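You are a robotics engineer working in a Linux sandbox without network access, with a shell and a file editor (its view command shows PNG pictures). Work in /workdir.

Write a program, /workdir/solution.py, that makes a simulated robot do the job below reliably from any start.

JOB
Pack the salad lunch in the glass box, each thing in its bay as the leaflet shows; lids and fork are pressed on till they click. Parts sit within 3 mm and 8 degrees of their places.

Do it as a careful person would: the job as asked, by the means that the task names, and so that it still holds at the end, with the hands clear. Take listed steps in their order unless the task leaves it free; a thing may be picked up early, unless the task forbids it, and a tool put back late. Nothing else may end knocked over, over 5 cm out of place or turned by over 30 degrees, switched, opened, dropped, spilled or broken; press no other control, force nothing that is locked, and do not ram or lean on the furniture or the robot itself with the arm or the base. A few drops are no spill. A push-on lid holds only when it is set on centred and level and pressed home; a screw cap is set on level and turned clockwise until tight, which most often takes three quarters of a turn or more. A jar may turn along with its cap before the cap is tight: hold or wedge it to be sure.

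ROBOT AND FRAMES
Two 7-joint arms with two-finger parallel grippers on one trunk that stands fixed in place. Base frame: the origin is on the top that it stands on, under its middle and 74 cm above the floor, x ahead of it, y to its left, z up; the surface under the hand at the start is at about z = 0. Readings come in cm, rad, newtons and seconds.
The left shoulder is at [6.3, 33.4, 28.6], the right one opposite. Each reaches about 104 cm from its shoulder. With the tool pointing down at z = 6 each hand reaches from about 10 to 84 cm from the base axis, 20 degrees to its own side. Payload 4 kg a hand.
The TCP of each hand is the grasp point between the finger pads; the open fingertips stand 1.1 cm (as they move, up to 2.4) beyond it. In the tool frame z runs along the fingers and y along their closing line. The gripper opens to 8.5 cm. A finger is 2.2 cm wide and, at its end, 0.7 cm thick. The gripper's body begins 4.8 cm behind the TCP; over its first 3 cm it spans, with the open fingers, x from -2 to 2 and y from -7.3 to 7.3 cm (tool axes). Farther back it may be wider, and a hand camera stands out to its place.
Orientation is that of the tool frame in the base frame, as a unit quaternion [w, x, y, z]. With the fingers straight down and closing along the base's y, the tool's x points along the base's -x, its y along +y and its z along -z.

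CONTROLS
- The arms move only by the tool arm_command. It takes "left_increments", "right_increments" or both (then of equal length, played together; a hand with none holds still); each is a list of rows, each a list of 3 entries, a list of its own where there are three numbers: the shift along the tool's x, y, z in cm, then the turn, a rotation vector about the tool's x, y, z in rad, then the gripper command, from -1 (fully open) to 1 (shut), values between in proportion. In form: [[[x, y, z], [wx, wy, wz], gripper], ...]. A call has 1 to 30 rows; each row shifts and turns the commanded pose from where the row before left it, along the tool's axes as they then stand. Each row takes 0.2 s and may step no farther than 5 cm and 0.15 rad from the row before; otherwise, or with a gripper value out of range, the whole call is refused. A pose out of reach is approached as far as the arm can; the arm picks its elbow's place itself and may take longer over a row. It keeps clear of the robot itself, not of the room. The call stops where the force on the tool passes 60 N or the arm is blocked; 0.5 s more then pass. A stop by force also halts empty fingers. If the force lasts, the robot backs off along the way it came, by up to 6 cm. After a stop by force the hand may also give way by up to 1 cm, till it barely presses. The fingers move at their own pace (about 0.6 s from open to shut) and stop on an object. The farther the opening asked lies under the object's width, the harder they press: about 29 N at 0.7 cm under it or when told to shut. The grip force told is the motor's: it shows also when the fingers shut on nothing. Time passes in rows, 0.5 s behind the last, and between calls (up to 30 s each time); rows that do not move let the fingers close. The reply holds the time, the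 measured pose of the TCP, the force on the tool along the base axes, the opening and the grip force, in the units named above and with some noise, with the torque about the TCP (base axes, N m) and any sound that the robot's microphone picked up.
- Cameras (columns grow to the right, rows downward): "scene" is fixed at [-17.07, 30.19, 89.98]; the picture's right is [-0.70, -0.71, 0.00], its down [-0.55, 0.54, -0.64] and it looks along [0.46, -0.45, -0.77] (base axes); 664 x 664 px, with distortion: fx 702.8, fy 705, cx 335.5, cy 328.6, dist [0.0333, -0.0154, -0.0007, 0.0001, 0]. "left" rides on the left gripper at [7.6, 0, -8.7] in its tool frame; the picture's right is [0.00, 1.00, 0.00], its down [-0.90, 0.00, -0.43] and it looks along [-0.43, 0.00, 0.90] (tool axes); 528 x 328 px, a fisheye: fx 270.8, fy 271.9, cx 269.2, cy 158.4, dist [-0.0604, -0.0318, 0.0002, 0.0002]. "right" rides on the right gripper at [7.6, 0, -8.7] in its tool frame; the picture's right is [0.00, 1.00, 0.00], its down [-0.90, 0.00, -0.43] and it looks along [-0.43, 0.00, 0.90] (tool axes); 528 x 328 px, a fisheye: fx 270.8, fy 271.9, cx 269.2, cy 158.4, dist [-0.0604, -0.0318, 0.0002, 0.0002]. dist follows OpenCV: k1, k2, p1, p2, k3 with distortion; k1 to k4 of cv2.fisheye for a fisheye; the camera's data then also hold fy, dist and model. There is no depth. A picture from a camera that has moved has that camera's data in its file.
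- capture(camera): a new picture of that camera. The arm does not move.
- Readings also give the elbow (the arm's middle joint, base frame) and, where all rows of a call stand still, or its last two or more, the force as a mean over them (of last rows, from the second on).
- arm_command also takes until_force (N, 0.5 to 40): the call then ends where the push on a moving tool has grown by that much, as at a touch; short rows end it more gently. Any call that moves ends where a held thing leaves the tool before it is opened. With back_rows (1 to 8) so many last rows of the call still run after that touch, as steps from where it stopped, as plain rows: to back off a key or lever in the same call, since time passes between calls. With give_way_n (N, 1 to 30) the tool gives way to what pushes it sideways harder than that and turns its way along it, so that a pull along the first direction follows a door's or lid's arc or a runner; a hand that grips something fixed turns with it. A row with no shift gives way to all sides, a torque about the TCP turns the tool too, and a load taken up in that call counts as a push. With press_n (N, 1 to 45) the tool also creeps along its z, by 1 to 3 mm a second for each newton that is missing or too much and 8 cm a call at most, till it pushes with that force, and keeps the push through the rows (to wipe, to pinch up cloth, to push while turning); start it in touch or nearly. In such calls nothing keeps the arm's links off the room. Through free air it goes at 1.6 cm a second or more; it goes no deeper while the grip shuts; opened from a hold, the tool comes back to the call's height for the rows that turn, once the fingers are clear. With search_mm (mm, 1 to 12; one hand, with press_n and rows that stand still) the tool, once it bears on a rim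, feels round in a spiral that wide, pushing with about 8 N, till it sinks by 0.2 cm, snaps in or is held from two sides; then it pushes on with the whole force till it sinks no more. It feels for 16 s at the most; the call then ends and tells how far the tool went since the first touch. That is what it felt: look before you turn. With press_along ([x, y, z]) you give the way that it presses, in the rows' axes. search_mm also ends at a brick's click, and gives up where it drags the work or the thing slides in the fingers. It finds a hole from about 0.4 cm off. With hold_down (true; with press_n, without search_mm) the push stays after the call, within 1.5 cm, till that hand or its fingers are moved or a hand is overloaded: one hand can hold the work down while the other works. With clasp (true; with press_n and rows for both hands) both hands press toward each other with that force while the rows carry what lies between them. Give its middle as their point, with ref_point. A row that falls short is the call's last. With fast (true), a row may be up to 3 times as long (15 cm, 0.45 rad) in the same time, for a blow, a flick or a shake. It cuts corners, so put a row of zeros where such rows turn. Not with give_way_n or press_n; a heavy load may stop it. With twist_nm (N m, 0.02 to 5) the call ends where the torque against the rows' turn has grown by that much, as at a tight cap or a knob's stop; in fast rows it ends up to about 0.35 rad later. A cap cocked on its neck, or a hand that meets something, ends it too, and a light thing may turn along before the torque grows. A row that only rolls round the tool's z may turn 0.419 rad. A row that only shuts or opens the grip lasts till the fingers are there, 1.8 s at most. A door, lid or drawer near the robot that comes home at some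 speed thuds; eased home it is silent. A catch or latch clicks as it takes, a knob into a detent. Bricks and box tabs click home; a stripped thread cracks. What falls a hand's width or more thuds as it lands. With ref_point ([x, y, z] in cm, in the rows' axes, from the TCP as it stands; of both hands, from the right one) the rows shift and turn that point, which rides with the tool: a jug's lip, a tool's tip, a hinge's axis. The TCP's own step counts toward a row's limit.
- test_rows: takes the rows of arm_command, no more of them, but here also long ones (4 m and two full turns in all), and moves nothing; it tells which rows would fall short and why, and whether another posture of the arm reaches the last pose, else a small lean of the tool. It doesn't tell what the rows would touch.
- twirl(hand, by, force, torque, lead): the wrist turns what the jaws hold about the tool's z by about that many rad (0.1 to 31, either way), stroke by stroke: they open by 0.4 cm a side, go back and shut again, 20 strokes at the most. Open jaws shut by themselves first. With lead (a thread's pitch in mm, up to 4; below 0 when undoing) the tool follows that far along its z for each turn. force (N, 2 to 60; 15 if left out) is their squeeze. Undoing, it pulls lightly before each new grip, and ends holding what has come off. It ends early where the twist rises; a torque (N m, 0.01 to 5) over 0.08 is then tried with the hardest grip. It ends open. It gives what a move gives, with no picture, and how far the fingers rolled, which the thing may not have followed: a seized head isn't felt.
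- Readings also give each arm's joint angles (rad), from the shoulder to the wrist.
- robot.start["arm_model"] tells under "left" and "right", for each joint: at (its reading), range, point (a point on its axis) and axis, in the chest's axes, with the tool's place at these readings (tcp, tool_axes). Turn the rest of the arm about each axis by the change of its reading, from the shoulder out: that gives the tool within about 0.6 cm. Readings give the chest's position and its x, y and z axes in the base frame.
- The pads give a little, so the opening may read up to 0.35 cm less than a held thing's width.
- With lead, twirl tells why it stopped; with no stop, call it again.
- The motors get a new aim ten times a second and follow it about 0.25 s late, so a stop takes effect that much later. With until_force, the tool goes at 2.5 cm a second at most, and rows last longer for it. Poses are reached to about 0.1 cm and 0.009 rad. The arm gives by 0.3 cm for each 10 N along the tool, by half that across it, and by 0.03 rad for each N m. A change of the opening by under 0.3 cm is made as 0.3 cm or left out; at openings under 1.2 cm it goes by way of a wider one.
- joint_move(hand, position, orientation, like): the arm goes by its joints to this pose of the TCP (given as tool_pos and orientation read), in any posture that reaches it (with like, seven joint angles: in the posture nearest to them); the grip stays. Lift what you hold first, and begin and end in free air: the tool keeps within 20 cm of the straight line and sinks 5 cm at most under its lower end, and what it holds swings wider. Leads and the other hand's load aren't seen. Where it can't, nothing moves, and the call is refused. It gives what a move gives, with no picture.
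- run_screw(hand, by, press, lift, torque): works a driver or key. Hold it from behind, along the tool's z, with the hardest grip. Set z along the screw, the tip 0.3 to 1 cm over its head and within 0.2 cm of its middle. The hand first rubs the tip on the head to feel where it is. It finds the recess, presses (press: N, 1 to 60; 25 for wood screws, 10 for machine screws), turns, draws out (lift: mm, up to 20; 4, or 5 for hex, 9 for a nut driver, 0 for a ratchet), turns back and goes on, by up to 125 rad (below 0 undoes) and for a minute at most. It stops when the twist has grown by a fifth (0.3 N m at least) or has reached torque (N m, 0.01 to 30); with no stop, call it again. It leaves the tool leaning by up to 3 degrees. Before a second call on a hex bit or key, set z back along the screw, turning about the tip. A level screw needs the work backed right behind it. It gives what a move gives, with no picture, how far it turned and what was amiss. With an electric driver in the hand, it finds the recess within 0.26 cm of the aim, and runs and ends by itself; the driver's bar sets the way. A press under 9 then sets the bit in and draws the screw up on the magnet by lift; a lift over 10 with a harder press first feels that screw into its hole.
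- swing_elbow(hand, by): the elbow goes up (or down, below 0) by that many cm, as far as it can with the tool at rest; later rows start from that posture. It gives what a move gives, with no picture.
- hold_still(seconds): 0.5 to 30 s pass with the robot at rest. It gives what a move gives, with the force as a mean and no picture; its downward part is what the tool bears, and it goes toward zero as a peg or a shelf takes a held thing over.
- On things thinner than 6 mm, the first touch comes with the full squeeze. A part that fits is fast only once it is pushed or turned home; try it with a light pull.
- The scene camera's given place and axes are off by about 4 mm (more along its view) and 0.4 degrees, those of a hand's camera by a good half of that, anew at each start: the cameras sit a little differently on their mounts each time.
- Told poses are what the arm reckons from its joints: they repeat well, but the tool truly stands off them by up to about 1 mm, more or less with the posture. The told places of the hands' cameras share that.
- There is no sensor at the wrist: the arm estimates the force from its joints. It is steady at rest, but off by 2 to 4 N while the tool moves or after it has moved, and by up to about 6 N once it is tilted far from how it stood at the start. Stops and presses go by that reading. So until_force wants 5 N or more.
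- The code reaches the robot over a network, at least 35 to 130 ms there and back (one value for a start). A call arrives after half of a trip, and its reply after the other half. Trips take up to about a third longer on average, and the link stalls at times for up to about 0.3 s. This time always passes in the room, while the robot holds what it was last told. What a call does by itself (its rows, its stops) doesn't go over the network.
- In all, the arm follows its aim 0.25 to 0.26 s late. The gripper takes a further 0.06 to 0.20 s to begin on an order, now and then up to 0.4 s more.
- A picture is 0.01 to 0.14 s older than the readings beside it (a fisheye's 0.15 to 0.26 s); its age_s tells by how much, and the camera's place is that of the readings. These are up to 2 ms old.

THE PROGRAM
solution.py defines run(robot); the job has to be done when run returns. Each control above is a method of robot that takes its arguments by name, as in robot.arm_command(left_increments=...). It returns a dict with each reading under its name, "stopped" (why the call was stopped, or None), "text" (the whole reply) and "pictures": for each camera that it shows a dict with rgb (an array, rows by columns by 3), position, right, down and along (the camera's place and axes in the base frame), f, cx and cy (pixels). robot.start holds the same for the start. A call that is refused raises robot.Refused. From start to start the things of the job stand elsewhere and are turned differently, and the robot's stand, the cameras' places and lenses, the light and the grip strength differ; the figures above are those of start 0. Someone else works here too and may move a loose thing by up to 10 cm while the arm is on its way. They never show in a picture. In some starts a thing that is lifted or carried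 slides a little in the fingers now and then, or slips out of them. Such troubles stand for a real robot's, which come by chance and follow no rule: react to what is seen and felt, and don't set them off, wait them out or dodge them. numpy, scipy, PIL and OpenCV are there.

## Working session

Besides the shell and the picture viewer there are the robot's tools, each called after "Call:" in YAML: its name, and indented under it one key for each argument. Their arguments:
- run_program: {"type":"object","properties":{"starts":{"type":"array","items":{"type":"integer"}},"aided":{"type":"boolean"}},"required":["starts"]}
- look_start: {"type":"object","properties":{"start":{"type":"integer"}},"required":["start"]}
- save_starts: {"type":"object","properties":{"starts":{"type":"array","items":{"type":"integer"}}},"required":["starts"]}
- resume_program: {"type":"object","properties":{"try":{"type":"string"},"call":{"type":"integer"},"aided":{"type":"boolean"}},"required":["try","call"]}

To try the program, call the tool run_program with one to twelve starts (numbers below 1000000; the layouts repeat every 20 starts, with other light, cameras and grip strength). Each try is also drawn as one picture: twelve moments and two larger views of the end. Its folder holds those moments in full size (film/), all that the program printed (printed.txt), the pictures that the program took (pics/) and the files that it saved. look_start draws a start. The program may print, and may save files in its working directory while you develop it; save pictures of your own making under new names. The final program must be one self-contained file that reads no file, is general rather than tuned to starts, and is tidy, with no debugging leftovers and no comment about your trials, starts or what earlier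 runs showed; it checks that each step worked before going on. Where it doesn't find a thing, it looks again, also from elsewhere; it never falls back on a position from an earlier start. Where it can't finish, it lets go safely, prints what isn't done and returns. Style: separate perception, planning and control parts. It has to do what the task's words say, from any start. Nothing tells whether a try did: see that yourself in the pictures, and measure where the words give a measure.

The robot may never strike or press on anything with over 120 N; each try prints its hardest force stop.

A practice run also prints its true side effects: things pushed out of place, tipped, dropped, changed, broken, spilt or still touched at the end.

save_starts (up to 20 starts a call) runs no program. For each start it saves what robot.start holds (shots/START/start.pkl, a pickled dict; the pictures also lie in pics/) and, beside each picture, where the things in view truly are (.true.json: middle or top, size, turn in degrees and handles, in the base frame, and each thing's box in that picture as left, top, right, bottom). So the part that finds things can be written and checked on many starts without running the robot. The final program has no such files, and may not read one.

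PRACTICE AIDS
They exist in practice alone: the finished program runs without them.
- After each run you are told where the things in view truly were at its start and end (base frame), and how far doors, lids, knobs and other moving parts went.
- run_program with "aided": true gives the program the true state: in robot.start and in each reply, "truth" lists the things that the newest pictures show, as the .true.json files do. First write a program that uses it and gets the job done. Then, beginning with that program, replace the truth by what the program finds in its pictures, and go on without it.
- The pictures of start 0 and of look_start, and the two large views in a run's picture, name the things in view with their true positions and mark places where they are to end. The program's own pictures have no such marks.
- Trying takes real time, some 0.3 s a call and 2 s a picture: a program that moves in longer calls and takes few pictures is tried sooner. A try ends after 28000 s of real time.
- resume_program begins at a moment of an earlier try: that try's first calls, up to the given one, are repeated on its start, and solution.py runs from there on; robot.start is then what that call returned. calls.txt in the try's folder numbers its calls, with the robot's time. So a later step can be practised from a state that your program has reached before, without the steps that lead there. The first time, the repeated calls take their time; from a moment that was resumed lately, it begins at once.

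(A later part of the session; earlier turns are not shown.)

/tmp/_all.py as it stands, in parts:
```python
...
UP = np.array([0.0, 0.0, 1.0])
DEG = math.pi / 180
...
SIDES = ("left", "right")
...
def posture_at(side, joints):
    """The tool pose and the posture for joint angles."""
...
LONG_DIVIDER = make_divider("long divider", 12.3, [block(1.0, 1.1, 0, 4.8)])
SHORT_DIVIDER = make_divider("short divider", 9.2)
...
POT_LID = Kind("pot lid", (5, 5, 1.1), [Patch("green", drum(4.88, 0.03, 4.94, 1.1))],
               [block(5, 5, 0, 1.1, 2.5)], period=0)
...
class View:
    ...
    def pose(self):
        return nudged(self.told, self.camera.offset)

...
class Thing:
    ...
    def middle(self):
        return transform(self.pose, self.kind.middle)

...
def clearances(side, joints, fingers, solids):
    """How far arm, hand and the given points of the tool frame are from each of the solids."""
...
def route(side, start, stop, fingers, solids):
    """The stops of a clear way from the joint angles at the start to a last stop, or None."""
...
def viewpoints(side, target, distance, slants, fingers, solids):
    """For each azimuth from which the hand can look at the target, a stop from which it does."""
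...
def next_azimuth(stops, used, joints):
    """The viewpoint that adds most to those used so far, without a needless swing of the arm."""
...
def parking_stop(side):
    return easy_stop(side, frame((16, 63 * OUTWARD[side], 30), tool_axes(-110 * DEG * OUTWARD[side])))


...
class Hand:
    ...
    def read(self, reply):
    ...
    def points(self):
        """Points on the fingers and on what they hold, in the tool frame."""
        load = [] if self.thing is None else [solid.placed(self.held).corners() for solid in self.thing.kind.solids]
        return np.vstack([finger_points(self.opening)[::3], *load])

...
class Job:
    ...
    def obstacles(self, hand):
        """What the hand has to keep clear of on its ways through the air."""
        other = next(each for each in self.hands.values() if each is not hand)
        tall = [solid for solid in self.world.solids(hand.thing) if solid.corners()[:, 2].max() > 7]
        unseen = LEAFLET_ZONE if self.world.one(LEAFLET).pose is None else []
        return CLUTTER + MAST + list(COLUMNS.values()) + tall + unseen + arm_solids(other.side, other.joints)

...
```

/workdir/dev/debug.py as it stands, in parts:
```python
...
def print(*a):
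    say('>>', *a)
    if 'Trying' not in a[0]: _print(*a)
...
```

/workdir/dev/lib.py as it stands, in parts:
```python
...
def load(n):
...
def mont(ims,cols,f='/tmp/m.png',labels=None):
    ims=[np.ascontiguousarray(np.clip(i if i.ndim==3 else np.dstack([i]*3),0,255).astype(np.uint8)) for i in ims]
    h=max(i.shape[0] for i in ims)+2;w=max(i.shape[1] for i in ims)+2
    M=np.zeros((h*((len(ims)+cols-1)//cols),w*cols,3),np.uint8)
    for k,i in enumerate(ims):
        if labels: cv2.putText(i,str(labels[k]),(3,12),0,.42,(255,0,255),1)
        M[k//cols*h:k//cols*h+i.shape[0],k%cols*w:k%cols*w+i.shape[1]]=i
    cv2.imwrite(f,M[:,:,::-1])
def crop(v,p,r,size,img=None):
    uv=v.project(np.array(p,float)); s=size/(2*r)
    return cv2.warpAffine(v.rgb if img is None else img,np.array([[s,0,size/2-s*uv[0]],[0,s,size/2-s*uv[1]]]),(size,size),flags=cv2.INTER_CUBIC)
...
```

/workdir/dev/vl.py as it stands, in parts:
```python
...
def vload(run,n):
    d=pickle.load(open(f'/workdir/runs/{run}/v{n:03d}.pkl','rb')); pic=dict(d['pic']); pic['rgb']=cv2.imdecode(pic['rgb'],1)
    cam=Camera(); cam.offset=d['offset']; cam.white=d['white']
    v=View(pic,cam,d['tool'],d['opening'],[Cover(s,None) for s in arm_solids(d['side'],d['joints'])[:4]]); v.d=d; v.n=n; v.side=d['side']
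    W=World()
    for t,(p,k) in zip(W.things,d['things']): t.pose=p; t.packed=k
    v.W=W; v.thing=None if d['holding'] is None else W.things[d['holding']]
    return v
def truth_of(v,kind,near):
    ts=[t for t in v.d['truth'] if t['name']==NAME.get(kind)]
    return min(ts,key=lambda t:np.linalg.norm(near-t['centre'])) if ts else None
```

```bash
cd /workdir/runs; for s in 9 3 14; do echo == $s; tail -n 28 020_start$s/log.txt | cut -c1-170; done; python3 - <<'E'
import pickle
for s in (2,):
    d=pickle.load(open(f'/workdir/shots/{s}/start.pkl','rb'))
    for k in d:
        if 'left_' in k or 'right_' in k: print(k,d[k])
E
```

```text
== 9
#39 >> Giving up, since a move was refused: it found no way there; nothing moved. Not packed: long divider, short divider, short divider, lettuce, egg, dressing pot, baco
#41 pictures 11 cpu 2
== 3
#119 plan long divider None 0.2s
#119 >> Trying again, since the long divider cannot be gripped where it is.
#119 plan long divider None 0.2s
#126 measure long divider True [34, 35] (0.83, 119) [30.99 41.74  3.6 ] err [-0.11  0.04  0.  ] y-0 t10/10
#126 measure long divider True [35] (0.82, 62) [30.94 41.73  3.55] err [-0.16  0.03 -0.05] y-0 t11/10
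#132 measure long divider True [34, 35, 36, 37] (0.75, 259) [31.01 41.75  3.55] err [-0.09  0.05 -0.05] y-0 t10/10
#132 plan long divider None 0.2s
#132 >> Trying again, since the long divider cannot be gripped where it is.
#132 plan long divider None 0.2s
#139 measure long divider True [38, 39] (0.84, 118) [30.99 41.75  3.59] err [-0.11  0.05 -0.01] y-0 t10/10
#139 measure long divider True [39] (0.81, 62) [30.94 41.72  3.42] err [-0.16  0.02 -0.18] y-0 t11/10
#145 measure long divider True [38, 39, 40, 41] (0.77, 259) [31.02 41.76  3.54] err [-0.08  0.06 -0.06] y-0 t10/10
#145 plan long divider None 0.2s
#145 >> Trying again, since the long divider cannot be gripped where it is.
#145 plan long divider None 0.2s
#152 measure long divider True [42, 43] (0.84, 118) [30.99 41.75  3.54] err [-0.11  0.05 -0.06] y-0 t10/10
#152 measure long divider True [43] (0.81, 62) [30.93 41.74  3.45] err [-0.17  0.04 -0.15] y-0 t11/10
#158 measure long divider True [42, 43, 44, 45] (0.79, 259) [31.01 41.75  3.53] err [-0.09  0.05 -0.07] y-0 t10/10
#158 plan long divider None 0.2s
#158 >> Trying again, since the long divider cannot be gripped where it is.
#158 plan long divider None 0.2s
#165 measure long divider True [46, 47] (0.83, 119) [31.   41.75  3.58] err [-0.1   0.05 -0.02] y-0 t10/10
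#165 measure long divider True [47] (0.81, 62) [30.96 41.74  3.49] err [-0.14  0.04 -0.11] y-0 t11/10
#171 measure long divider True [46, 47, 48, 49] (0.77, 260) [31.01 41.76  3.54] err [-0.09  0.06 -0.06] y-0 t10/10
#171 plan long divider None 0.2s
#171 >> Trying again, since the long divider cannot be gripped where it is.
#171 >> Giving up, since the long divider cannot be gripped where it is. Not packed: long divider, short divider, short divider, lettuce, egg, dressing pot, bacon pot, po
#173 pictures 49 cpu 24
== 14
#371 measure bacon pot True [69, 70] (0.72, 191) [25.46  7.56  2.4 ] err [-0.14 -0.04  0.  ] y-0 t0/0
#379 measure pot lid True [71, 72] (0.84, 109) [ 18.96 -29.05   1.75] err [-0.04 -0.05 -0.05] y0 t0/0
#379 plan pot lid left final cost 0.0+0.2+0.8 lean 0/0 open 6.9/5.6 3.7s
#389   grip True 4.92 40.6 last look 73 (0.63, 78) err [-0.03  0.01 -0.05] y0 t0/0
#395   follow glass box True [74] (0.63, 78) err [-0.1  -0.02 -0.05] y-0 t0/0
#398     touch [ 0.01 -0.05  0.76] z 5.75
#399     touch [ 0.02 -0.07  0.76] z 5.75
#402   ! arm_command heard: snap
#402   press True [25.49  0.99  5.64]
#402   let go off [ 0.04 -0.1   0.05] 4.92 40.9
#412 measure pot lid True [75, 76] (0.69, 53) [25.44  1.01  3.85] err [-0.06  0.01 -0.05] y0 t0/0
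#412 plan pot lid left final cost 0.0+1.4+0.8 lean 0/0 open 6.3/5.6 10.0s
#420   grip True 4.96 41.0 last look 77 (0.34, 20) err [-0.06  0.01 -0.05] y0 t0/0
#426   follow glass box True [78] (0.34, 20) err [-0.1  -0.02 -0.05] y-0 t0/0
#429     touch [-0.01  0.01  0.58] z 5.64
#429   let go off [-0.    0.01 -0.02] 4.96 40.7
#439 measure pot lid True [79, 80] (0.7, 47) [25.45  1.22  3.85] err [-0.15  0.02 -0.05] y-0 t0/0
#440 >> Trying again, since there is no clear way for the arm.
#441 >> Trying again, since there is no clear way for the arm.
#442 >> Trying again, since there is no clear way for the arm.
#443 >> Trying again, since there is no clear way for the arm.
#444 >> Trying again, since there is no clear way for the arm.
#445 >> Trying again, since there is no clear way for the arm.
#446 >> Trying again, since there is no clear way for the arm.
#447 >> Trying again, since there is no clear way for the arm.
#448 >> Trying again, since there is no clear way for the arm.
#448 >> Giving up, since there is no clear way for the arm. Not packed: pot lid, box lid, fork.
#450 pictures 80 cpu 118
left_tool_pos [42.35, 34.06, 29.32]
left_orientation [0.001, 0.0, 1.0, 0.0]
left_force [0.0, 0.0, 0.0]
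left_ft_torque [0.0, 0.0, 0.0]
left_opening 8.53
left_gripper_force 0.1
left_joint angles [-0.997, 0.639, -1.604, 1.709, 0.642, 1.48, 2.457]
left_elbow [18.4, 54.3, 62.69]
right_tool_pos [45.18, -8.64, 31.53]
right_orientation [0.0, 0.001, 1.0, 0.0]
right_force [0.0, 0.0, 0.0]
right_ft_torque [0.0, 0.0, 0.0]
right_opening 8.53
right_gripper_force 0.1
right_joint angles [0.361, 0.387, -0.293, 1.365, 0.112, 1.405, 2.489]
right_elbow [20.88, -27.98, 67.6]
```

```bash
cd /workdir/runs; for s in 12 13; do echo == $s; tail -n 45 020_start$s/log.txt | cut -c1-170; done
```

```text
== 12
#192 >> Trying again, since the short divider is not where it was.
#192 plan short divider None 0.0s
#199 measure short divider False [46, 47] (0.19, 166) [36.71 33.07  1.67] err [ 0.01 -0.23  0.27] y-1 t85/90
#199 measure short divider False [47] (0.3, 83) [36.71 33.07  1.67] err [ 0.01 -0.23  0.27] y-1 t85/90
#199 measure short divider False [46, 47] (0.19, 166) [36.71 33.07  1.67] err [ 0.01 -0.23  0.27] y-1 t85/90
#199 measure short divider False [46, 47] (0.19, 166) [36.71 33.07  1.67] err [ 0.01 -0.23  0.27] y-1 t85/90
#199 search short divider False [47]  err [ 0.01 -0.23  0.27] y-1 t85/90
#226 search short divider True [53, 54, 55] [36.9  31.43  3.43] err [ 0.2  -1.87  2.03] y-0 t10/90
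#226 >> Trying again, since the short divider is not where it was.
#234 measure short divider False [56, 57] (0.37, 150) [36.9  31.43  3.43] err [ 0.2  -1.87  2.03] y-0 t10/90
#234 measure short divider True [57] (0.77, 82) [36.69 33.08  1.67] err [-0.01 -0.22  0.27] y-1 t85/90
#240 measure short divider False [56, 57, 58, 59] (0.12, 303) [36.69 33.08  1.67] err [-0.01 -0.22  0.27] y-1 t85/90
#240 search short divider False [59]  err [-0.01 -0.22  0.27] y-1 t85/90
#267 search short divider True [65, 66, 67] [36.87 31.43  3.45] err [ 0.17 -1.87  2.05] y-0 t10/90
#267 >> Trying again, since the short divider is not where it was.
#275 measure short divider False [68, 69] (0.36, 150) [36.87 31.43  3.45] err [ 0.17 -1.87  2.05] y-0 t10/90
#275 measure short divider True [69] (0.77, 82) [36.71 33.03  1.73] err [ 0.01 -0.27  0.33] y-1 t85/90
#281 measure short divider False [68, 69, 70, 71] (0.14, 303) [36.71 33.03  1.73] err [ 0.01 -0.27  0.33] y-1 t85/90
#281 search short divider True [71] [36.58 33.5   1.58] err [-0.12  0.2   0.18] y-1 t87/90
#281 >> Trying again, since the short divider is not where it was.
#281 plan short divider None 0.0s
#288 measure short divider False [72, 73] (0.17, 164) [36.58 33.5   1.58] err [-0.12  0.2   0.18] y-1 t87/90
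#288 measure short divider False [73] (0.27, 79) [36.58 33.5   1.58] err [-0.12  0.2   0.18] y-1 t87/90
#288 measure short divider False [72, 73] (0.17, 164) [36.58 33.5   1.58] err [-0.12  0.2   0.18] y-1 t87/90
#288 measure short divider False [72, 73] (0.17, 164) [36.58 33.5   1.58] err [-0.12  0.2   0.18] y-1 t87/90
#288 search short divider True [73] [35.9  33.58  3.09] err [-0.8   0.28  1.69] y-36 t54/90
#288 >> Trying again, since the short divider is not where it was.
#288 plan short divider None 0.0s
#295 measure short divider False [74, 75] (0.05, 155) [35.9  33.58  3.09] err [-0.8   0.28  1.69] y-36 t54/90
#295 measure short divider False [75] (0.07, 79) [35.9  33.58  3.09] err [-0.8   0.28  1.69] y-36 t54/90
#295 measure short divider False [74, 75] (0.05, 155) [35.9  33.58  3.09] err [-0.8   0.28  1.69] y-36 t54/90
#295 measure short divider False [74, 75] (0.05, 155) [35.9  33.58  3.09] err [-0.8   0.28  1.69] y-36 t54/90
#295 search short divider False [75]  err [-0.8   0.28  1.69] y-36 t54/90
#322 search short divider True [81, 82, 83] [36.43 34.67 -0.76] err [-0.27  1.37 -2.16] y-1 t20/90
#322 >> Trying again, since the short divider is not where it was.
#322 plan short divider None 0.0s
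#330 measure short divider False [84, 85] (0.32, 192) [36.43 34.67 -0.76] err [-0.27  1.37 -2.16] y-1 t20/90
#330 measure short divider False [85] (0.11, 94) [36.43 34.67 -0.76] err [-0.27  1.37 -2.16] y-1 t20/90
#330 measure short divider False [84, 85] (0.32, 192) [36.43 34.67 -0.76] err [-0.27  1.37 -2.16] y-1 t20/90
#330 measure short divider False [84, 85] (0.32, 192) [36.43 34.67 -0.76] err [-0.27  1.37 -2.16] y-1 t20/90
#330 search short divider False [85]  err [-0.27  1.37 -2.16] y-1 t20/90
#357 search short divider True [91, 92, 93] [36.88 31.46  3.44] err [ 0.18 -1.84  2.04] y-0 t10/90
#357 >> Trying again, since the short divider is not where it was.
#357 >> Giving up, since the short divider is not where it was. Not packed: short divider, lettuce, egg, dressing pot, bacon pot, pot lid, pot lid, box lid, fork.
#359 pictures 93 cpu 28
== 13
#543 measure fork True [102, 103] (0.68, 214) [19.03 33.06  1.65] err [ 0.03 -0.04 -0.05] y0 t0/0
#543 plan fork right final cost 1.4+0.6+0.7 lean 8/8 open 3.4/2.1 0.4s
#550 >> Trying again, since the fork has moved.
#560 measure fork False [105, 106] (0.0, 206) [19.03 33.06  1.65] err [-3.47  3.76 -0.05] y3 t0/0
#560 measure fork False [106] (0.0, 102) [19.03 33.06  1.65] err [-3.47  3.76 -0.05] y3 t0/0
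#560 measure fork False [105, 106] (0.0, 206) [19.03 33.06  1.65] err [-3.47  3.76 -0.05] y3 t0/0
#560 measure fork False [105, 106] (0.0, 206) [19.03 33.06  1.65] err [-3.47  3.76 -0.05] y3 t0/0
#560 search fork True [106] [22.15 30.15  0.45] err [-0.35  0.85 -1.25] y0 t0/0
#560 >> Trying again, since the fork is not where it was.
#560 plan fork None 0.3s
#567 measure fork True [107, 108] (0.58, 233) [22.34 29.89  1.65] err [-0.16  0.59 -0.05] y1 t0/0
#567 plan fork right final cost 0.6+0.3+0.4 lean 0/0 open 3.4/2.1 0.4s
#577   grip True 1.39 30.9 last look 109 (0.6, 135) err [-0.08  0.54 -0.05] y0 t0/0
#583   follow box lid True [110] (0.73, 63) err [0.05 0.04 0.  ] y-1 t0/0
#586     touch [-0.01 -0.05  0.56] z 10.59
#591   press False [25.29 -4.28 10.58]
#591   let go off [ 0.01 -0.03 -0.05] 1.39 31.2
#600 measure fork True [111, 112] (0.7, 164) [25.94 -4.24  8.2 ] err [-0.66  0.06  0.  ] y0 t0/0
#604     touch [-0.01  0.04  0.42] z 10.99
#608   press False [25.94 -4.2  10.97]
#617 measure fork True [113, 114] (0.63, 162) [25.9  -4.24  8.2 ] err [-0.8   0.06  0.  ] y0 t0/0
#621     touch [ 0.05 -0.    0.43] z 11.00
#625   press False [25.94 -4.23 10.98]
#634 measure fork True [115, 116] (0.65, 160) [25.93 -4.23  8.2 ] err [-0.77  0.07  0.  ] y0 t0/0
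#638     touch [-0.   -0.04  0.42] z 10.99
#642   press False [25.94 -4.25 10.97]
#651 measure fork True [117, 118] (0.65, 163) [25.85 -4.21  8.2 ] err [-0.85  0.09  0.  ] y-1 t0/0
#651 plan fork right final cost 0.6+0.4+0.4 lean 0/0 open 3.4/2.1 0.9s
#659   grip True 1.39 30.3 last look 119 (0.57, 110) err [-0.54  0.11  0.  ] y-1 t0/0
#665   follow box lid True [120] (0.73, 62) err [-0.02  0.07  0.  ] y-0 t0/0
#668     touch [ 0.02 -0.03  0.6 ] z 10.64
#673   press False [25.38 -4.24 10.63]
#673   let go off [ 0.03 -0.01 -0.01] 1.39 30.0
#682 measure fork True [121, 122] (0.69, 166) [25.94 -4.2   8.2 ] err [-0.76  0.1   0.  ] y-1 t0/0
#686     touch [0.02 0.03 0.44] z 11.01
#690   press False [25.97 -4.15 10.99]
#699 measure fork True [123, 124] (0.64, 163) [25.56 -4.22  8.2 ] err [-1.14  0.08  0.  ] y-1 t0/0
#699 plan fork right final cost 0.6+0.4+0.4 lean 0/0 open 3.4/2.1 1.0s
#707   grip True 1.39 30.7 last look 125 (0.52, 106) err [-1.35  0.1   0.  ] y-1 t0/0
#713   follow box lid True [126] (0.73, 62) err [-0.02  0.09  0.  ] y-1 t0/0
#716     touch [ 0.02 -0.05  0.59] z 10.69
#721   press False [25.39 -4.24 10.69]
#721   let go off [ 0.03 -0.03 -0.01] 1.39 30.5
#723 >> Giving up, since the fork is not where it was. Not packed: fork.
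#725 pictures 126 cpu 86
```

```bash
cd /workdir/runs; head -n 40 020_start12/log.txt | cut -c1-170; echo; head -n 8 020_start3/log.txt | cut -c1-170; tail -4 020_start9/calls.txt | cut -c1-400; cat ../dev/vl.py ../dev/lib.py
```

```text
#54 ready [array([ 0.1 ,  0.05,  0.34, -0.  ,  0.01,  0.  ]), array([ 0.1 , -0.41, -0.54, -0.  ,  0.  ,  0.  ])]
#62 measure long divider True [17, 18] (0.69, 185) [34.8  47.67  3.6 ] err [-0.   -0.03 -0.  ] y-0 t0/0
#62 plan long divider left final cost 0.3+0.0+0.0 lean 10/10 open 3.1/1.8 0.0s
#70   grip True 1.12 31.0 last look 19 (0.54, 100) err [ 0.03  0.   -0.  ] y-0 t0/0
#76   follow glass box True [20] (0.8, 191) err [-0.02  0.04 -0.05] y0 t0/0
#79     touch [ 0.01 -0.05  0.61] z 5.36
#79   let go off [ 0.01 -0.05  0.01] 1.12 30.6
#89 measure long divider True [21, 22] (0.68, 179) [22.78 12.89  3.1 ] err [-0.02 -0.01  0.  ] y-0 t0/0
#96 measure short divider True [23, 24] (0.7, 149) [34.36 37.09  3.6 ] err [-0.04 -0.01 -0.  ] y-0 t0/0
#96 plan short divider left final cost 0.3+0.0+0.0 lean 10/10 open 2.3/1.5 0.0s
#104   grip True 0.32 26.0 last look 25 (0.59, 98) err [-0.03 -0.01 -0.  ] y-0 t0/0
#110   follow glass box True [26] (0.59, 98) err [-0.01  0.01 -0.05] y0 t0/0
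#116     touch [ 0.01 -0.    0.64] z 5.40
#116   let go off [ 0.   -0.01  0.04] 0.32 26.2
#126 measure short divider True [27, 28] (0.56, 83) [27.49 13.11  3.1 ] err [-0.11  0.01  0.  ] y0 t0/0
#133 measure short divider True [29, 30] (0.62, 149) [34.59 42.38  3.6 ] err [-0.01 -0.02 -0.  ] y-0 t0/0
#133 plan short divider left final cost 0.3+0.0+0.1 lean 10/10 open 2.3/1.5 0.0s
#141   grip True 0.32 25.8 last look 31 (0.66, 99) err [ 0.02 -0.01 -0.  ] y-0 t0/0
#144   ! joint_move heard: thud
#144   ! joint_move stopped (left hand): the held thing left the tool; the commanded pose is now the measured one
#144 >> Trying again, since the arm stopped: stopped (left hand): the held thing left the tool; the commanded pose is now the measured one.
#151 measure short divider True [32, 33] (0.45, 174) [36.56 34.62  3.44] err [-0.14  1.32  2.04] y-0 t28/90
#151 measure short divider True [33] (0.56, 86) [36.66 33.97  2.15] err [-0.04  0.67  0.75] y-5 t35/90
#157 measure short divider False [32, 33, 34, 35] (0.13, 309) [36.66 33.97  2.15] err [-0.04  0.67  0.75] y-5 t35/90
#157 search short divider False [35]  err [-0.04  0.67  0.75] y-5 t35/90
#184 search short divider True [41, 42, 43] [36.85 31.43  3.42] err [ 0.15 -1.87  2.02] y-1 t10/90
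#184 >> Trying again, since the short divider is not where it was.
#192 measure short divider False [44, 45] (0.37, 151) [36.85 31.43  3.42] err [ 0.15 -1.87  2.02] y-1 t10/90
#192 measure short divider False [45] (0.34, 77) [36.85 31.43  3.42] err [ 0.15 -1.87  2.02] y-1 t10/90
#192 measure short divider False [44, 45] (0.37, 151) [36.85 31.43  3.42] err [ 0.15 -1.87  2.02] y-1 t10/90
#192 measure short divider False [44, 45] (0.37, 151) [36.85 31.43  3.42] err [ 0.15 -1.87  2.02] y-1 t10/90
#192 search short divider True [45] [36.71 33.07  1.67] err [ 0.01 -0.23  0.27] y-1 t85/90
#192 >> Trying again, since the short divider is not where it was.
#192 plan short divider None 0.0s
#199 measure short divider False [46, 47] (0.19, 166) [36.71 33.07  1.67] err [ 0.01 -0.23  0.27] y-1 t85/90
#199 measure short divider False [47] (0.3, 83) [36.71 33.07  1.67] err [ 0.01 -0.23  0.27] y-1 t85/90
#199 measure short divider False [46, 47] (0.19, 166) [36.71 33.07  1.67] err [ 0.01 -0.23  0.27] y-1 t85/90
#199 measure short divider False [46, 47] (0.19, 166) [36.71 33.07  1.67] err [ 0.01 -0.23  0.27] y-1 t85/90
#199 search short divider False [47]  err [ 0.01 -0.23  0.27] y-1 t85/90
#226 search short divider True [53, 54, 55] [36.9  31.43  3.43] err [ 0.2  -1.87  2.03] y-0 t10/90

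#54 ready [array([ 0.11,  0.06, -0.27, -0.  ,  0.  ,  0.  ]), array([ 0.15, -0.17, -0.04, -0.  ,  0.  ,  0.  ])]
#62 measure long divider True [17, 18] (0.75, 179) [30.56 46.25  3.6 ] err [-0.04 -0.05 -0.  ] y0 t0/0
#62 plan long divider left final cost 0.0+0.2+0.0 lean 0/0 open 3.1/1.8 0.0s
#70   grip True 1.12 29.3 last look 19 (0.52, 100) err [-0.03 -0.04 -0.  ] y0 t0/0
#73   ! joint_move heard: thud
#73   ! joint_move stopped (left hand): the held thing left the tool; the commanded pose is now the measured one
#73 >> Trying again, since the arm stopped: stopped (left hand): the held thing left the tool; the commanded pose is now the measured one.
#80 measure long divider False [20, 21] (0.08, 179) [31.96 44.48  2.4 ] err [ 0.86  2.78 -1.2 ] y-4 t0/10
37 78.6 s capture
38 85.0 s joint_move
39 86.0 s joint_move
40 87.2 s joint_move
from lib import *
NAME={v:k for k,v in KIND.items()}
def vload(run,n):
    d=pickle.load(open(f'/workdir/runs/{run}/v{n:03d}.pkl','rb')); pic=dict(d['pic']); pic['rgb']=cv2.imdecode(pic['rgb'],1)
    cam=Camera(); cam.offset=d['offset']; cam.white=d['white']
    v=View(pic,cam,d['tool'],d['opening'],[Cover(s,None) for s in arm_solids(d['side'],d['joints'])[:4]]); v.d=d; v.n=n; v.side=d['side']
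    W=World()
    for t,(p,k) in zip(W.things,d['things']): t.pose=p; t.packed=k
    v.W=W; v.thing=None if d['holding'] is None else W.things[d['holding']]
    return v
def truth_of(v,kind,near):
    ts=[t for t in v.d['truth'] if t['name']==NAME.get(kind)]
    return min(ts,key=lambda t:np.linalg.norm(near-t['centre'])) if ts else None
import glob, pickle, sys, os, time
_src=''.join(open(f).read() for f in sorted(glob.glob('/workdir/dev/parts/[0-9]*.py')))
open('/tmp/_all.py','w').write(_src)
exec(compile(_src,'/tmp/_all.py','exec'))
np.set_printoptions(precision=3,suppress=True,linewidth=200)
def load(n):
    d=pickle.load(open(f'/workdir/dev/data/{n}.pkl','rb')); cams={s:Camera() for s in SIDES}; vs=[]
    for e in d['log']:
        v=View(e['pic'],cams[e['side']],e['tool'],e['opening']); v.label=e['label']; v.side=e['side']; vs.append(v)
        ps=postures(v.side,v.tool)
        if ps and v.label=='survey': v.covers=[Cover(q,None) for q in arm_solids(v.side,ps[0].joints)[:4]]
    T={}
    for t in d['truth']: T.setdefault(t['name'],[]).append(t)
    return vs,cams,T
def tpose(t):
    c=t['centre']; return level(c[0],c[1],c[2]-t['size'][2]/2,t['yaw']*DEG)
def ortho(v,pose,xr,yr,res,img=None):
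    xs=np.arange(xr[0],xr[1],1/res); ys=np.arange(yr[1],yr[0],-1/res)
    P=transform(pose,np.stack(np.broadcast_arrays(xs[None,:],ys[:,None],0.),-1)); uv=v.project(P).astype(np.float32)
    return cv2.remap(v.rgb if img is None else img,uv[...,0],uv[...,1],cv2.INTER_CUBIC)
def mont(ims,cols,f='/tmp/m.png',labels=None):
    ims=[np.ascontiguousarray(np.clip(i if i.ndim==3 else np.dstack([i]*3),0,255).astype(np.uint8)) for i in ims]
    h=max(i.shape[0] for i in ims)+2;w=max(i.shape[1] for i in ims)+2
    M=np.zeros((h*((len(ims)+cols-1)//cols),w*cols,3),np.uint8)
    for k,i in enumerate(ims):
        if labels: cv2.putText(i,str(labels[k]),(3,12),0,.42,(255,0,255),1)
        M[k//cols*h:k//cols*h+i.shape[0],k%cols*w:k%cols*w+i.shape[1]]=i
    cv2.imwrite(f,M[:,:,::-1])
def crop(v,p,r,size,img=None):
    uv=v.project(np.array(p,float)); s=size/(2*r)
    return cv2.warpAffine(v.rgb if img is None else img,np.array([[s,0,size/2-s*uv[0]],[0,s,size/2-s*uv[1]]]),(size,size),flags=cv2.INTER_CUBIC)
KIND={'glass lunch box':BOX,'long divider':LONG_DIVIDER,'short divider':SHORT_DIVIDER,'lettuce chunk':LETTUCE,'boiled egg half':EGG,'dressing pot':DRESSING,'bacon pot':BACON,'pot lid':POT_LID,'lunch box lid':BOX_LID,'travel fork':FORK}
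def ready(n,cal=True,keep=None):
    vs,cams,T=load(n); T['_box']={}
    for s in SIDES:
        cams[s].balance([v for v in vs if v.side==s and v.label=='survey'])
        if cal: T['_box'][s]=calibrate(cams[s],tpose(T['glass lunch box'][0]),[v for v in vs if v.side==s and v.label=='box'],[])
    for v in vs: v.layers={}
    if keep: vs=[v for v in vs if v.label in keep]
    return vs,cams,T
def tcovers(T,me):
    return [Cover(s.placed(tpose(t)),KIND[k].patches[0].material) for k in KIND if k!='glass lunch box' for t in T[k] if t is not me for s in KIND[k].solids]
def draw(v,kind,pose,r=None,size=240,covers=(),gain=1):
    mid=transform(pose,kind.middle); uv=v.project(mid)
    if r is None: r=1.25*abs(v.project(transform(pose,kind.hull))-uv).max()
    im=np.clip(crop(v,mid,r,size)*float(gain),0,255).astype(np.uint8); s=size/(2*r)
    for p in kind.patches_at(pose):
        e=find_edges(p,pose,v,covers,2)
        if e is None: continue
        for q,o,w in zip(v.project(e.points),e.offsets,e.strengths):
            x,y=((q-uv)*s+size/2).round().astype(int); g=w*math.exp(-(o/1.1)**2)
            cv2.circle(im,(x,y),1,(0,0,255) if g>.5 else (255,0,0),-1)
    return im
```

View /workdir/runs/020_start12/film.png

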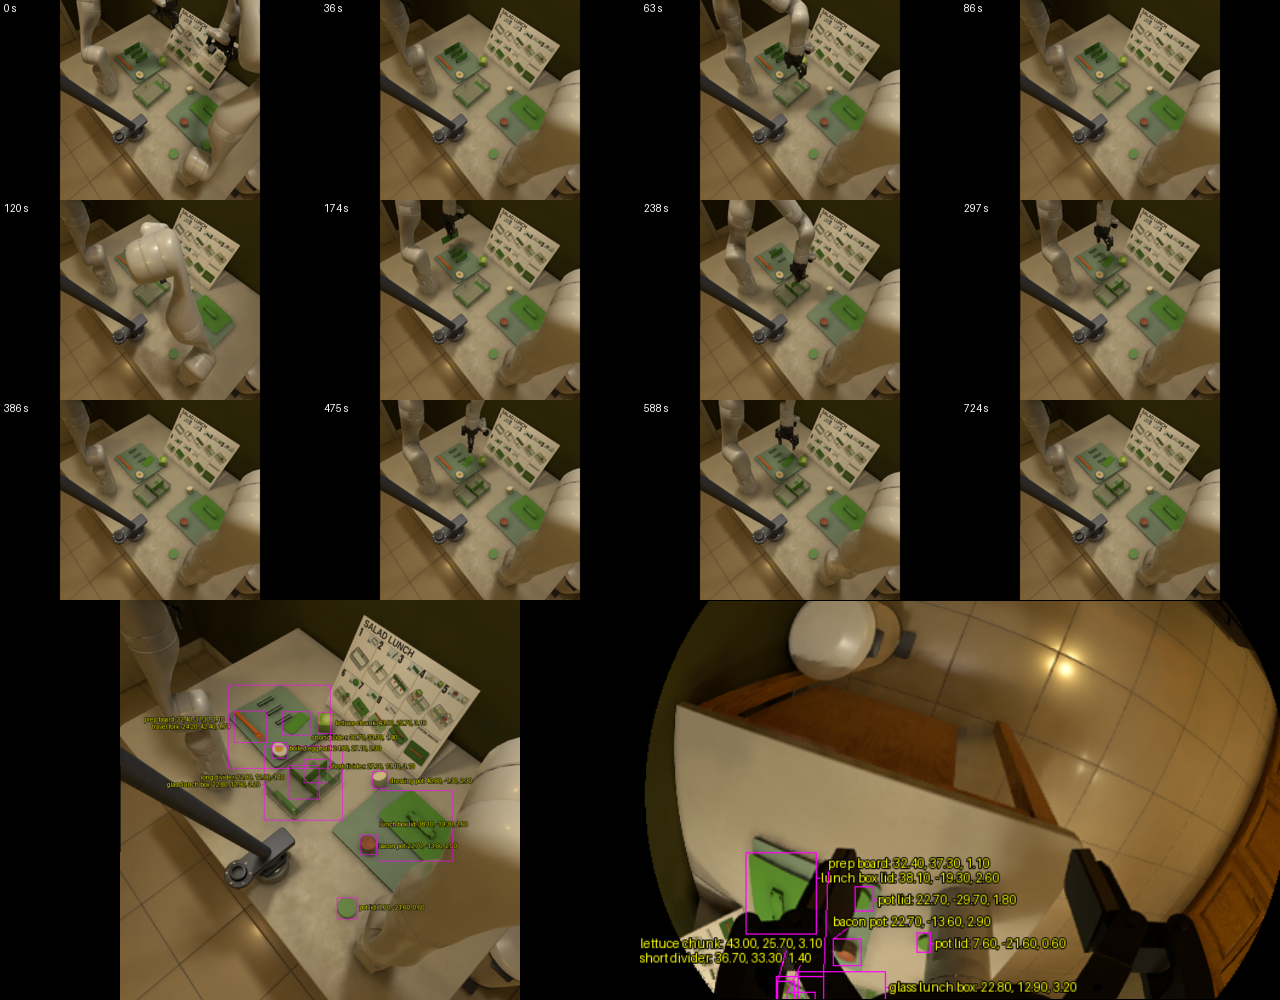

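```bash
cd /workdir/dev; cat > /tmp/a.py <<'E'
from vl import *
ims=[]
for run,ns,kind in (('020_start12',(32,33,34,35),SHORT_DIVIDER),('020_start3',(34,35,36,37),LONG_DIVIDER)):
  for n in ns:
    v=vload(run,n); t=truth_of(v,kind,np.array([36,33,1.]) )
    ims.append(np.clip(crop(v,t['centre'],95,320)*1.6,0,255))
  print(t)
mont(ims,4)
E
python3 - <<'E'
import sys; sys.path.insert(0,'/workdir/dev'); exec(open('/tmp/a.py').read())
E
```

```text
{'name': 'short divider', 'centre': [36.7, 33.3, 1.4], 'size': [9.2, 0.3, 4.8], 'yaw': 11.0, 'tilt': 90, 'foot_top_z': [1.2, 1.5]}
{'name': 'long divider', 'centre': [31.1, 41.7, 3.6], 'size': [12.3, 1.1, 4.8], 'yaw': -7.0, 'tilt': 10, 'foot_top_z': [1.1, 6.0]}
```

View /tmp/m.png

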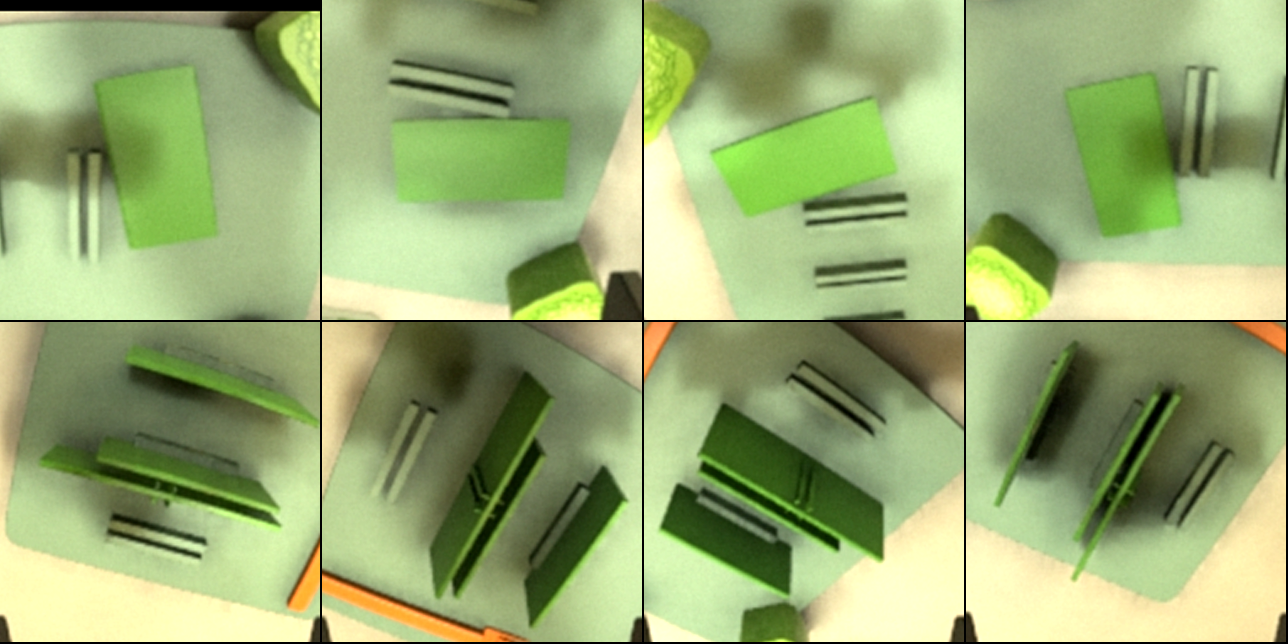

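```bash
cd /workdir/dev; cat > /tmp/a.py <<'E'
from vl import *
class R:
    Refused=Exception
for s in range(20):
    r=R(); r.start=pickle.load(open(f'/workdir/shots/{s}/start.pkl','rb')); J=Job(r)
    out=[]
    for side in SIDES:
        h=J.hands[side]; obs=J.obstacles(h); st=parking_stop(side)
        c=clearances(side,h.joints,h.points(),obs)
        out.append(f"{side} {h.pose[:3,3].round()} {h.joints.round(1)} min {c.min():.1f}@{c.argmin()} route {(lambda r: r and len(r))(route(side,h.joints,st,h.points(),obs))}")
    print(s,' | '.join(out))
print(parking_stop('left').posture.joints, parking_stop('right').posture.joints)
v=vload('020_start9',11); print(v.side,v.d['joints'],v.tool[:3,3], v.W.box.pose[:3,3], v.d['caller'])
v=vload('020_start14',80); print(v.side,v.d['joints'],v.tool[:3,3])
E
python3 - <<'E'
import sys; sys.path.insert(0,'/workdir/dev'); exec(open('/tmp/a.py').read())
E
```

```text
0 left [46. -0. 36.] [ 0.7  0.5  0.   1.  -0.   1.6  2.5] min 4.8@4 route 1 | right [ 48. -43.  31.] [ 0.5  0.4  1.1  1.5 -0.4  1.4 -2.5] min 2.0@6 route 2
1 left [44. 12. 30.] [ 0.   0.4 -0.7  1.5  0.3  1.4  2.4] min 0.6@6 route 2 | right [ 45. -30.  32.] [-0.8  0.6 -1.5  1.6  0.6  1.6  2.4] min 2.4@6 route 3
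2 left [42. 34. 29.] [-1.   0.6 -1.6  1.7  0.6  1.5  2.5] min -0.5@6 route None | right [45. -9. 32.] [ 0.4  0.4 -0.3  1.4  0.1  1.4  2.5] min 2.4@6 route 1
3 left [49. 23. 29.] [-0.5  0.6 -1.3  1.5  0.6  1.5  2.4] min -1.1@6 route 2 | right [ 44. -14.  28.] [ 0.   0.4 -0.6  1.6  0.2  1.3  2.5] min -0.9@6 route 1
4 left [41. 21. 32.] [-0.1  0.2 -0.5  1.6  0.1  1.3  2.7] min 3.2@6 route 2 | right [ 49. -23.  29.] [-0.4  0.5 -1.   1.5  0.4  1.4  2.5] min -0.9@6 route 2
5 left [44. 13. 34.] [-0.   0.4 -0.7  1.4  0.3  1.5  2.4] min 4.3@6 route 2 | right [ 47. -28.  31.] [-0.7  0.6 -1.4  1.5  0.6  1.5  2.4] min 0.9@6 route 2
6 left [44. 12. 33.] [ 0.1  0.4 -0.5  1.4  0.2  1.4  2.5] min 3.4@6 route 1 | right [ 36. -28.  35.] [ 2.  -0.6  1.2  1.8  0.5  1.6  2.3] min 4.7@5 route 1
7 left [54. -8. 33.] [ 0.7  0.9 -0.2  0.4  0.2  1.9  2.4] min 3.7@6 route 1 | right [ 39. -49.  31.] [ 0.2  0.2  0.7  1.7 -0.1  1.3 -2.6] min 4.4@6 route 1
8 left [46. 29. 27.] [-0.2  0.3 -0.4  1.6  0.1  1.2  2.9] min -1.7@6 route 1 | right [ 45. -11.  31.] [ 0.1  0.4 -0.6  1.4  0.2  1.4  2.4] min 1.9@6 route 2
9 left [46. -4. 36.] [ 0.9  0.6  0.3  0.9 -0.2  1.7  2.5] min 4.6@4 route 1 | right [ 45. -58.  25.] [-0.3  0.4  0.5  1.5 -0.2  1.2 -2.4] min 2.5@6 route 1
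10 left [46.  6. 26.] [ 0.4  0.5 -0.4  1.4  0.2  1.3  2.4] min -3.0@6 route 1 | right [ 47. -27.  30.] [-0.7  0.6 -1.4  1.5  0.6  1.5  2.4] min 0.3@6 route 2
11 left [41. 22. 29.] [-0.3  0.2 -0.7  1.7  0.2  1.3  2.7] min 1.0@6 route 2 | right [45. -9. 32.] [ 0.3  0.4 -0.4  1.4  0.2  1.4  2.5] min 2.3@6 route 2
12 left [47. 27. 29.] [-0.6  0.5 -1.2  1.6  0.5  1.4  2.5] min -0.7@6 route 2 | right [45. -8. 33.] [ 0.3  0.4 -0.4  1.3  0.2  1.4  2.4] min 3.4@6 route 1
13 left [54.  3. 28.] [ 0.6  0.7  0.   1.  -0.   1.5  2.6] min -1.1@6 route 1 | right [ 45. -43.  35.] [ 0.5  0.3  1.   1.5 -0.3  1.5 -2.6] min 5.7@5 route 1
14 left [43. 16. 33.] [-0.   0.3 -0.6  1.5  0.2  1.4  2.5] min 3.8@6 route 1 | right [ 43. -17.  29.] [-0.2  0.3 -0.8  1.6  0.3  1.3  2.5] min -0.6@6 route 2
15 left [45. 30. 34.] [-0.8  0.4 -1.3  1.5  0.4  1.5  2.6] min 4.5@6 route 2 | right [ 44. -12.  26.] [ 0.1  0.4 -0.6  1.6  0.2  1.2  2.4] min -2.5@6 route 2
16 left [44. 14. 30.] [ 0.   0.4 -0.6  1.5  0.2  1.3  2.5] min 0.4@6 route 1 | right [ 49. -23.  27.] [-0.4  0.6 -1.1  1.5  0.5  1.4  2.4] min -2.7@6 route 2
17 left [40. 22. 35.] [-0.3  0.2 -0.7  1.6  0.1  1.4  2.7] min 6.0@6 route 1 | right [37. -5. 32.] [ 0.7  0.3 -0.1  1.5  0.   1.4  2.4] min 5.8@5 route 1
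18 left [44. 15. 29.] [ 0.   0.3 -0.6  1.6  0.2  1.3  2.5] min 0.1@6 route 1 | right [ 41. -21.  35.] [-0.6  0.4 -1.3  1.6  0.3  1.5  2.4] min 5.4@5 route 2
19 left [42. 19. 32.] [-0.1  0.2 -0.5  1.6  0.1  1.4  2.7] min 2.8@6 route 2 | right [ 48. -26.  29.] [-0.6  0.6 -1.2  1.5  0.5  1.4  2.4] min -1.1@6 route 2
[-1.249  0.042 -0.     1.843  0.     1.256  0.027] [-1.249  0.042 -0.     1.843  0.     1.256  0.027]
right [0.993 0.25  0.016 2.012 0.152 0.899 1.374] [28.07 -6.63 18.58] [29.9  -8.18  0.  ] ['get_ready', 'calibrate', 'look_round']
left [ 1.115  0.319  0.017  2.028  0.059  0.773 -1.14 ] [23.62  1.24 15.59]
```

```bash
cd /workdir/dev; cat > /tmp/a.py <<'E'
from vl import *
class R:
    Refused=Exception
def job_at(run,n,other=None):
    v=vload(run,n); r=R(); r.start=pickle.load(open(f'/workdir/shots/0/start.pkl','rb')); J=Job(r); J.world=v.W
    for s in SIDES:
        h=J.hands[s]; h.joints=parking_stop(s).posture.joints if s!=v.side else v.d['joints']; h.pose=h.aim=posture_at(s,h.joints)[0]
    J.active=J.hands[v.side]; return J,v
def dev(side,a,b):
    P=np.array([posture_at(side,a+s*(b-a))[0][:3,3] for s in np.linspace(0,1,21)]); L=P[0]+np.linspace(0,1,21)[:,None]*(P[-1]-P[0])
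    return np.linalg.norm(P-L,axis=1).max(), min(P[0,2],P[-1,2])-P[:,2].min()
J,v=job_at('020_start9',11); h=J.active
used=[]
for n in range(7,12):
    w=vload('020_start9',n); print(n,w.side,w.d['joints'],w.tool[:3,3],w.d['caller'])
stops=viewpoints(h.side,J.world.box.middle-UP*1.5,27,(24,34,14),h.points(),J.obstacles(h))
for az,s in stops.items():
    r=route(h.side,h.joints,s,h.points(),J.obstacles(h))
    print(round(az/DEG),s.posture.joints.round(2),s.tool[:3,3].round(),round(s.posture.strain,2),r and len(r),np.round(dev(h.side,h.joints,s.posture.joints),1))
J,v=job_at('020_start14',80); h=J.active
print(route(h.side,h.joints,parking_stop('left'),h.points(),J.obstacles(h)) is not None)
h=J.hands['right']; J.hands['left'].joints=parking_stop('left').posture.joints
t=[t for t in J.world.things if t.kind is POT_LID and not t.packed]; t=min(t,key=lambda t:t.middle[0]); print(t.middle)
for extra in (0,4,9):
  stops=viewpoints(h.side,t.middle,21.5+extra,(24,34,14),h.points(),J.obstacles(h))
  for az,s in stops.items():
    r=route(h.side,h.joints,s,h.points(),J.obstacles(h))
    print(extra,round(az/DEG),s.posture.joints.round(2),s.tool[:3,3].round(),round(s.posture.strain,2),r and len(r))
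E
python3 - <<'E'
import sys; sys.path.insert(0,'/workdir/dev'); exec(open('/tmp/a.py').read())
E
```

```text
7 right [ 0.714  0.145  0.03   2.154 -0.119  0.756 -2.34 ] [ 29.44 -10.56  18.57] ['get_ready', 'calibrate', 'look_round']
8 right [ 0.663  0.337 -0.033  1.883 -0.075  1.016 -0.656] [32.31 -8.18 18.59] ['get_ready', 'calibrate', 'look_round']
9 right [ 0.892  0.328 -0.052  1.897  0.124  1.005  0.733] [29.49 -5.8  18.59] ['get_ready', 'calibrate', 'look_round']
10 right [ 0.93   0.164 -0.014  2.131  0.14   0.777  2.101] [27.52 -8.21 18.53] ['get_ready', 'calibrate', 'look_round']
11 right [0.993 0.25  0.016 2.012 0.152 0.899 1.374] [28.07 -6.63 18.58] ['get_ready', 'calibrate', 'look_round']
-180 [ 0.69  0.34  0.    1.88 -0.09  1.02 -0.64] [32. -8. 19.] 0.0 1 [0.2 0.1]
-160 [ 0.74  0.36  0.    1.85 -0.05  1.05 -0.36] [32. -7. 19.] 0.0 1 [0.1 0. ]
-140 [ 0.79  0.37 -0.    1.83 -0.01  1.06 -0.08] [32. -7. 19.] 0.0 1 [0.1 0. ]
-120 [ 0.84  0.37 -0.    1.84  0.03  1.06  0.19] [31. -6. 19.] 0.0 1 [0. 0.]
-100 [0.89 0.35 0.   1.86 0.07 1.04 0.47] [30. -6. 19.] 0.0 1 [0. 0.]
-80 [ 0.93  0.33 -0.    1.9   0.11  1.    0.75] [29. -6. 19.] 0.0 1 [0. 0.]
-60 [ 0.97  0.29 -0.    1.95  0.14  0.95  1.05] [29. -6. 19.] 0.0 1 [0. 0.]
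-40 [ 0.98  0.25 -0.    2.01  0.16  0.9   1.36] [28. -7. 19.] 0.0 1 [0. 0.]
-20 [0.98 0.21 0.   2.08 0.16 0.84 1.71] [28. -7. 19.] 0.0 1 [0. 0.]
0 [ 0.95  0.17 -0.    2.13  0.14  0.78  2.09] [27. -8. 19.] 0.0 1 [0. 0.]
20 [0.9  0.14 0.   2.17 0.09 0.74 2.53] [28. -9. 19.] 0.05 1 [0. 0.]
40 [-0.21  0.29 -1.27  2.19  0.45  0.8   2.51] [ 28. -10.  19.] 0.36 1 [1.7 1.5]
60 [ 1.78  0.3   1.26  2.18 -0.48  0.81 -2.33] [ 29. -10.  19.] 0.35 1 [2.2 1.4]
80 [ 0.69  0.15  0.    2.16 -0.12  0.75 -2.35] [ 29. -11.  19.] 0.0 1 [0.3 0.1]
100 [ 0.64  0.18  0.    2.11 -0.15  0.8  -1.94] [ 30. -11.  19.] 0.0 1 [0.4 0.2]
120 [ 0.62  0.22  0.    2.05 -0.16  0.86 -1.57] [ 31. -10.  19.] 0.0 1 [0.4 0.2]
140 [ 0.63  0.27  0.    1.99 -0.15  0.92 -1.23] [ 32. -10.  19.] 0.0 1 [0.4 0.2]
160 [ 0.65  0.31 -0.    1.93 -0.12  0.97 -0.93] [32. -9. 19.] 0.0 1 [0.3 0.1]
True
[ -0.507 -22.438   0.55 ]
0 -100 [ 1.78  0.19 -0.    2.48 -0.16  0.75 -0.25] [ -0. -20.  12.] 0.14 1
0 -80 [ 1.94  0.21 -0.    2.45 -0.08  0.77 -0.13] [ -1. -20.  12.] 0.0 None
0 -60 [ 2.11  0.22  0.    2.44 -0.01  0.78 -0.01] [ -2. -20.  12.] 0.0 None
0 -40 [ 2.28  0.21 -0.    2.45  0.07  0.77  0.11] [ -2. -21.  12.] 0.0 None
0 -20 [ 2.44  0.2  -0.    2.48  0.15  0.75  0.23] [ -3. -22.  12.] 0.1 None
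4 -140 [ 1.37  0.03  0.    2.49 -0.24  0.87 -0.5 ] [  3. -20.  16.] 0.16 1
4 -120 [ 1.56  0.09 -0.    2.42 -0.18  0.9  -0.38] [  2. -19.  16.] 0.0 1
4 -100 [ 1.9  -0.09 -0.    2.51 -0.08  0.82 -0.45] [ -0. -21.  16.] 0.32 1
4 -80 [ 2.01 -0.07 -0.    2.5  -0.04  0.83 -0.23] [ -1. -21.  16.] 0.22 1
4 -60 [ 2.11 -0.06 -0.    2.49 -0.    0.83 -0.02] [ -1. -21.  16.] 0.18 2
4 -40 [ 2.22 -0.06  0.    2.49  0.04  0.83  0.2 ] [ -2. -21.  16.] 0.21 2
4 -20 [ 2.33 -0.08 -0.    2.51  0.07  0.82  0.41] [ -2. -22.  16.] 0.3 2
4 0 [2.66 0.1  0.   2.41 0.17 0.9  0.36] [ -5. -22.  16.] 0.0 None
4 20 [ 2.84  0.04 -0.    2.48  0.23  0.87  0.48] [ -5. -24.  16.] 0.09 None
9 -160 [ 1.07 -0.11 -0.    2.42 -0.22  1.07 -0.59] [  6. -20.  20.] 0.0 1
9 -140 [ 1.61 -0.25  0.    2.43 -0.11  1.04 -0.86] [  2. -20.  21.] 0.0 1
9 -120 [ 1.73 -0.19  0.    2.39 -0.09  1.04 -0.63] [  1. -19.  21.] 0.0 1
9 -100 [ 1.85 -0.15 -0.    2.37 -0.06  1.04 -0.42] [  0. -19.  21.] 0.0 1
9 -80 [ 1.98 -0.13 -0.    2.35 -0.03  1.04 -0.22] [ -1. -19.  21.] 0.0 None
9 -60 [ 2.11 -0.12 -0.    2.34 -0.    1.04 -0.02] [ -2. -19.  21.] 0.0 None
9 -40 [ 2.24 -0.12  0.    2.34  0.03  1.04  0.18] [ -3. -20.  21.] 0.0 None
9 -20 [ 2.37 -0.15 -0.    2.36  0.06  1.04  0.39] [ -4. -21.  21.] 0.0 None
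9 0 [ 2.5  -0.18 -0.    2.39  0.08  1.04  0.6 ] [ -4. -22.  21.] 0.0 None
9 20 [ 2.61 -0.24  0.    2.42  0.11  1.04  0.82] [ -4. -24.  21.] 0.0 1
9 40 [-1.82 -0.27  1.07  2.41  0.38  1.17  0.2 ] [ -6. -27.  20.] 0.35 1
```

```bash
cd /workdir/dev; sed -i '/^J,v=job_at(.020_start9/,$d' /tmp/a.py; cp /tmp/a.py jb.py; cat > /tmp/b.py <<'E'
from jb import *
J,v=job_at('020_start9',11); J.hands['right'].joints=parking_stop('right').posture.joints; h=J.hands['left']
stops=viewpoints(h.side,J.world.box.middle-UP*1.5,27,(24,34,14),h.points(),J.obstacles(h))
print(next_azimuth(stops,[],h.joints)/DEG)
for az,s in stops.items():
    r=route(h.side,h.joints,s,h.points(),J.obstacles(h))
    print(round(az/DEG),s.posture.joints.round(2),s.tool[:3,3].round(),round(s.posture.strain,2),r and len(r),np.round(dev(h.side,h.joints,s.posture.joints),1))
E
PYTHONPATH=. python3 /tmp/b.py
```

```text
Traceback (most recent call last):
  File "/tmp/b.py", line 1, in <module>
    from jb import *
  File "/workdir/dev/jb.py", line 1, in <module>
    from vl import *
  File "/workdir/dev/vl.py", line 1, in <module>
    from lib import *
  File "/workdir/dev/lib.py", line 4, in <module>
    exec(compile(_src,'/tmp/_all.py','exec'))
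    ~~~~^^^^^^^^^^^^^^^^^^^^^^^^^^^^^^^^^^^^^
  File "/tmp/_all.py", line 11, in <module>
    import cv2
ModuleNotFoundError: No module named 'cv2'
```

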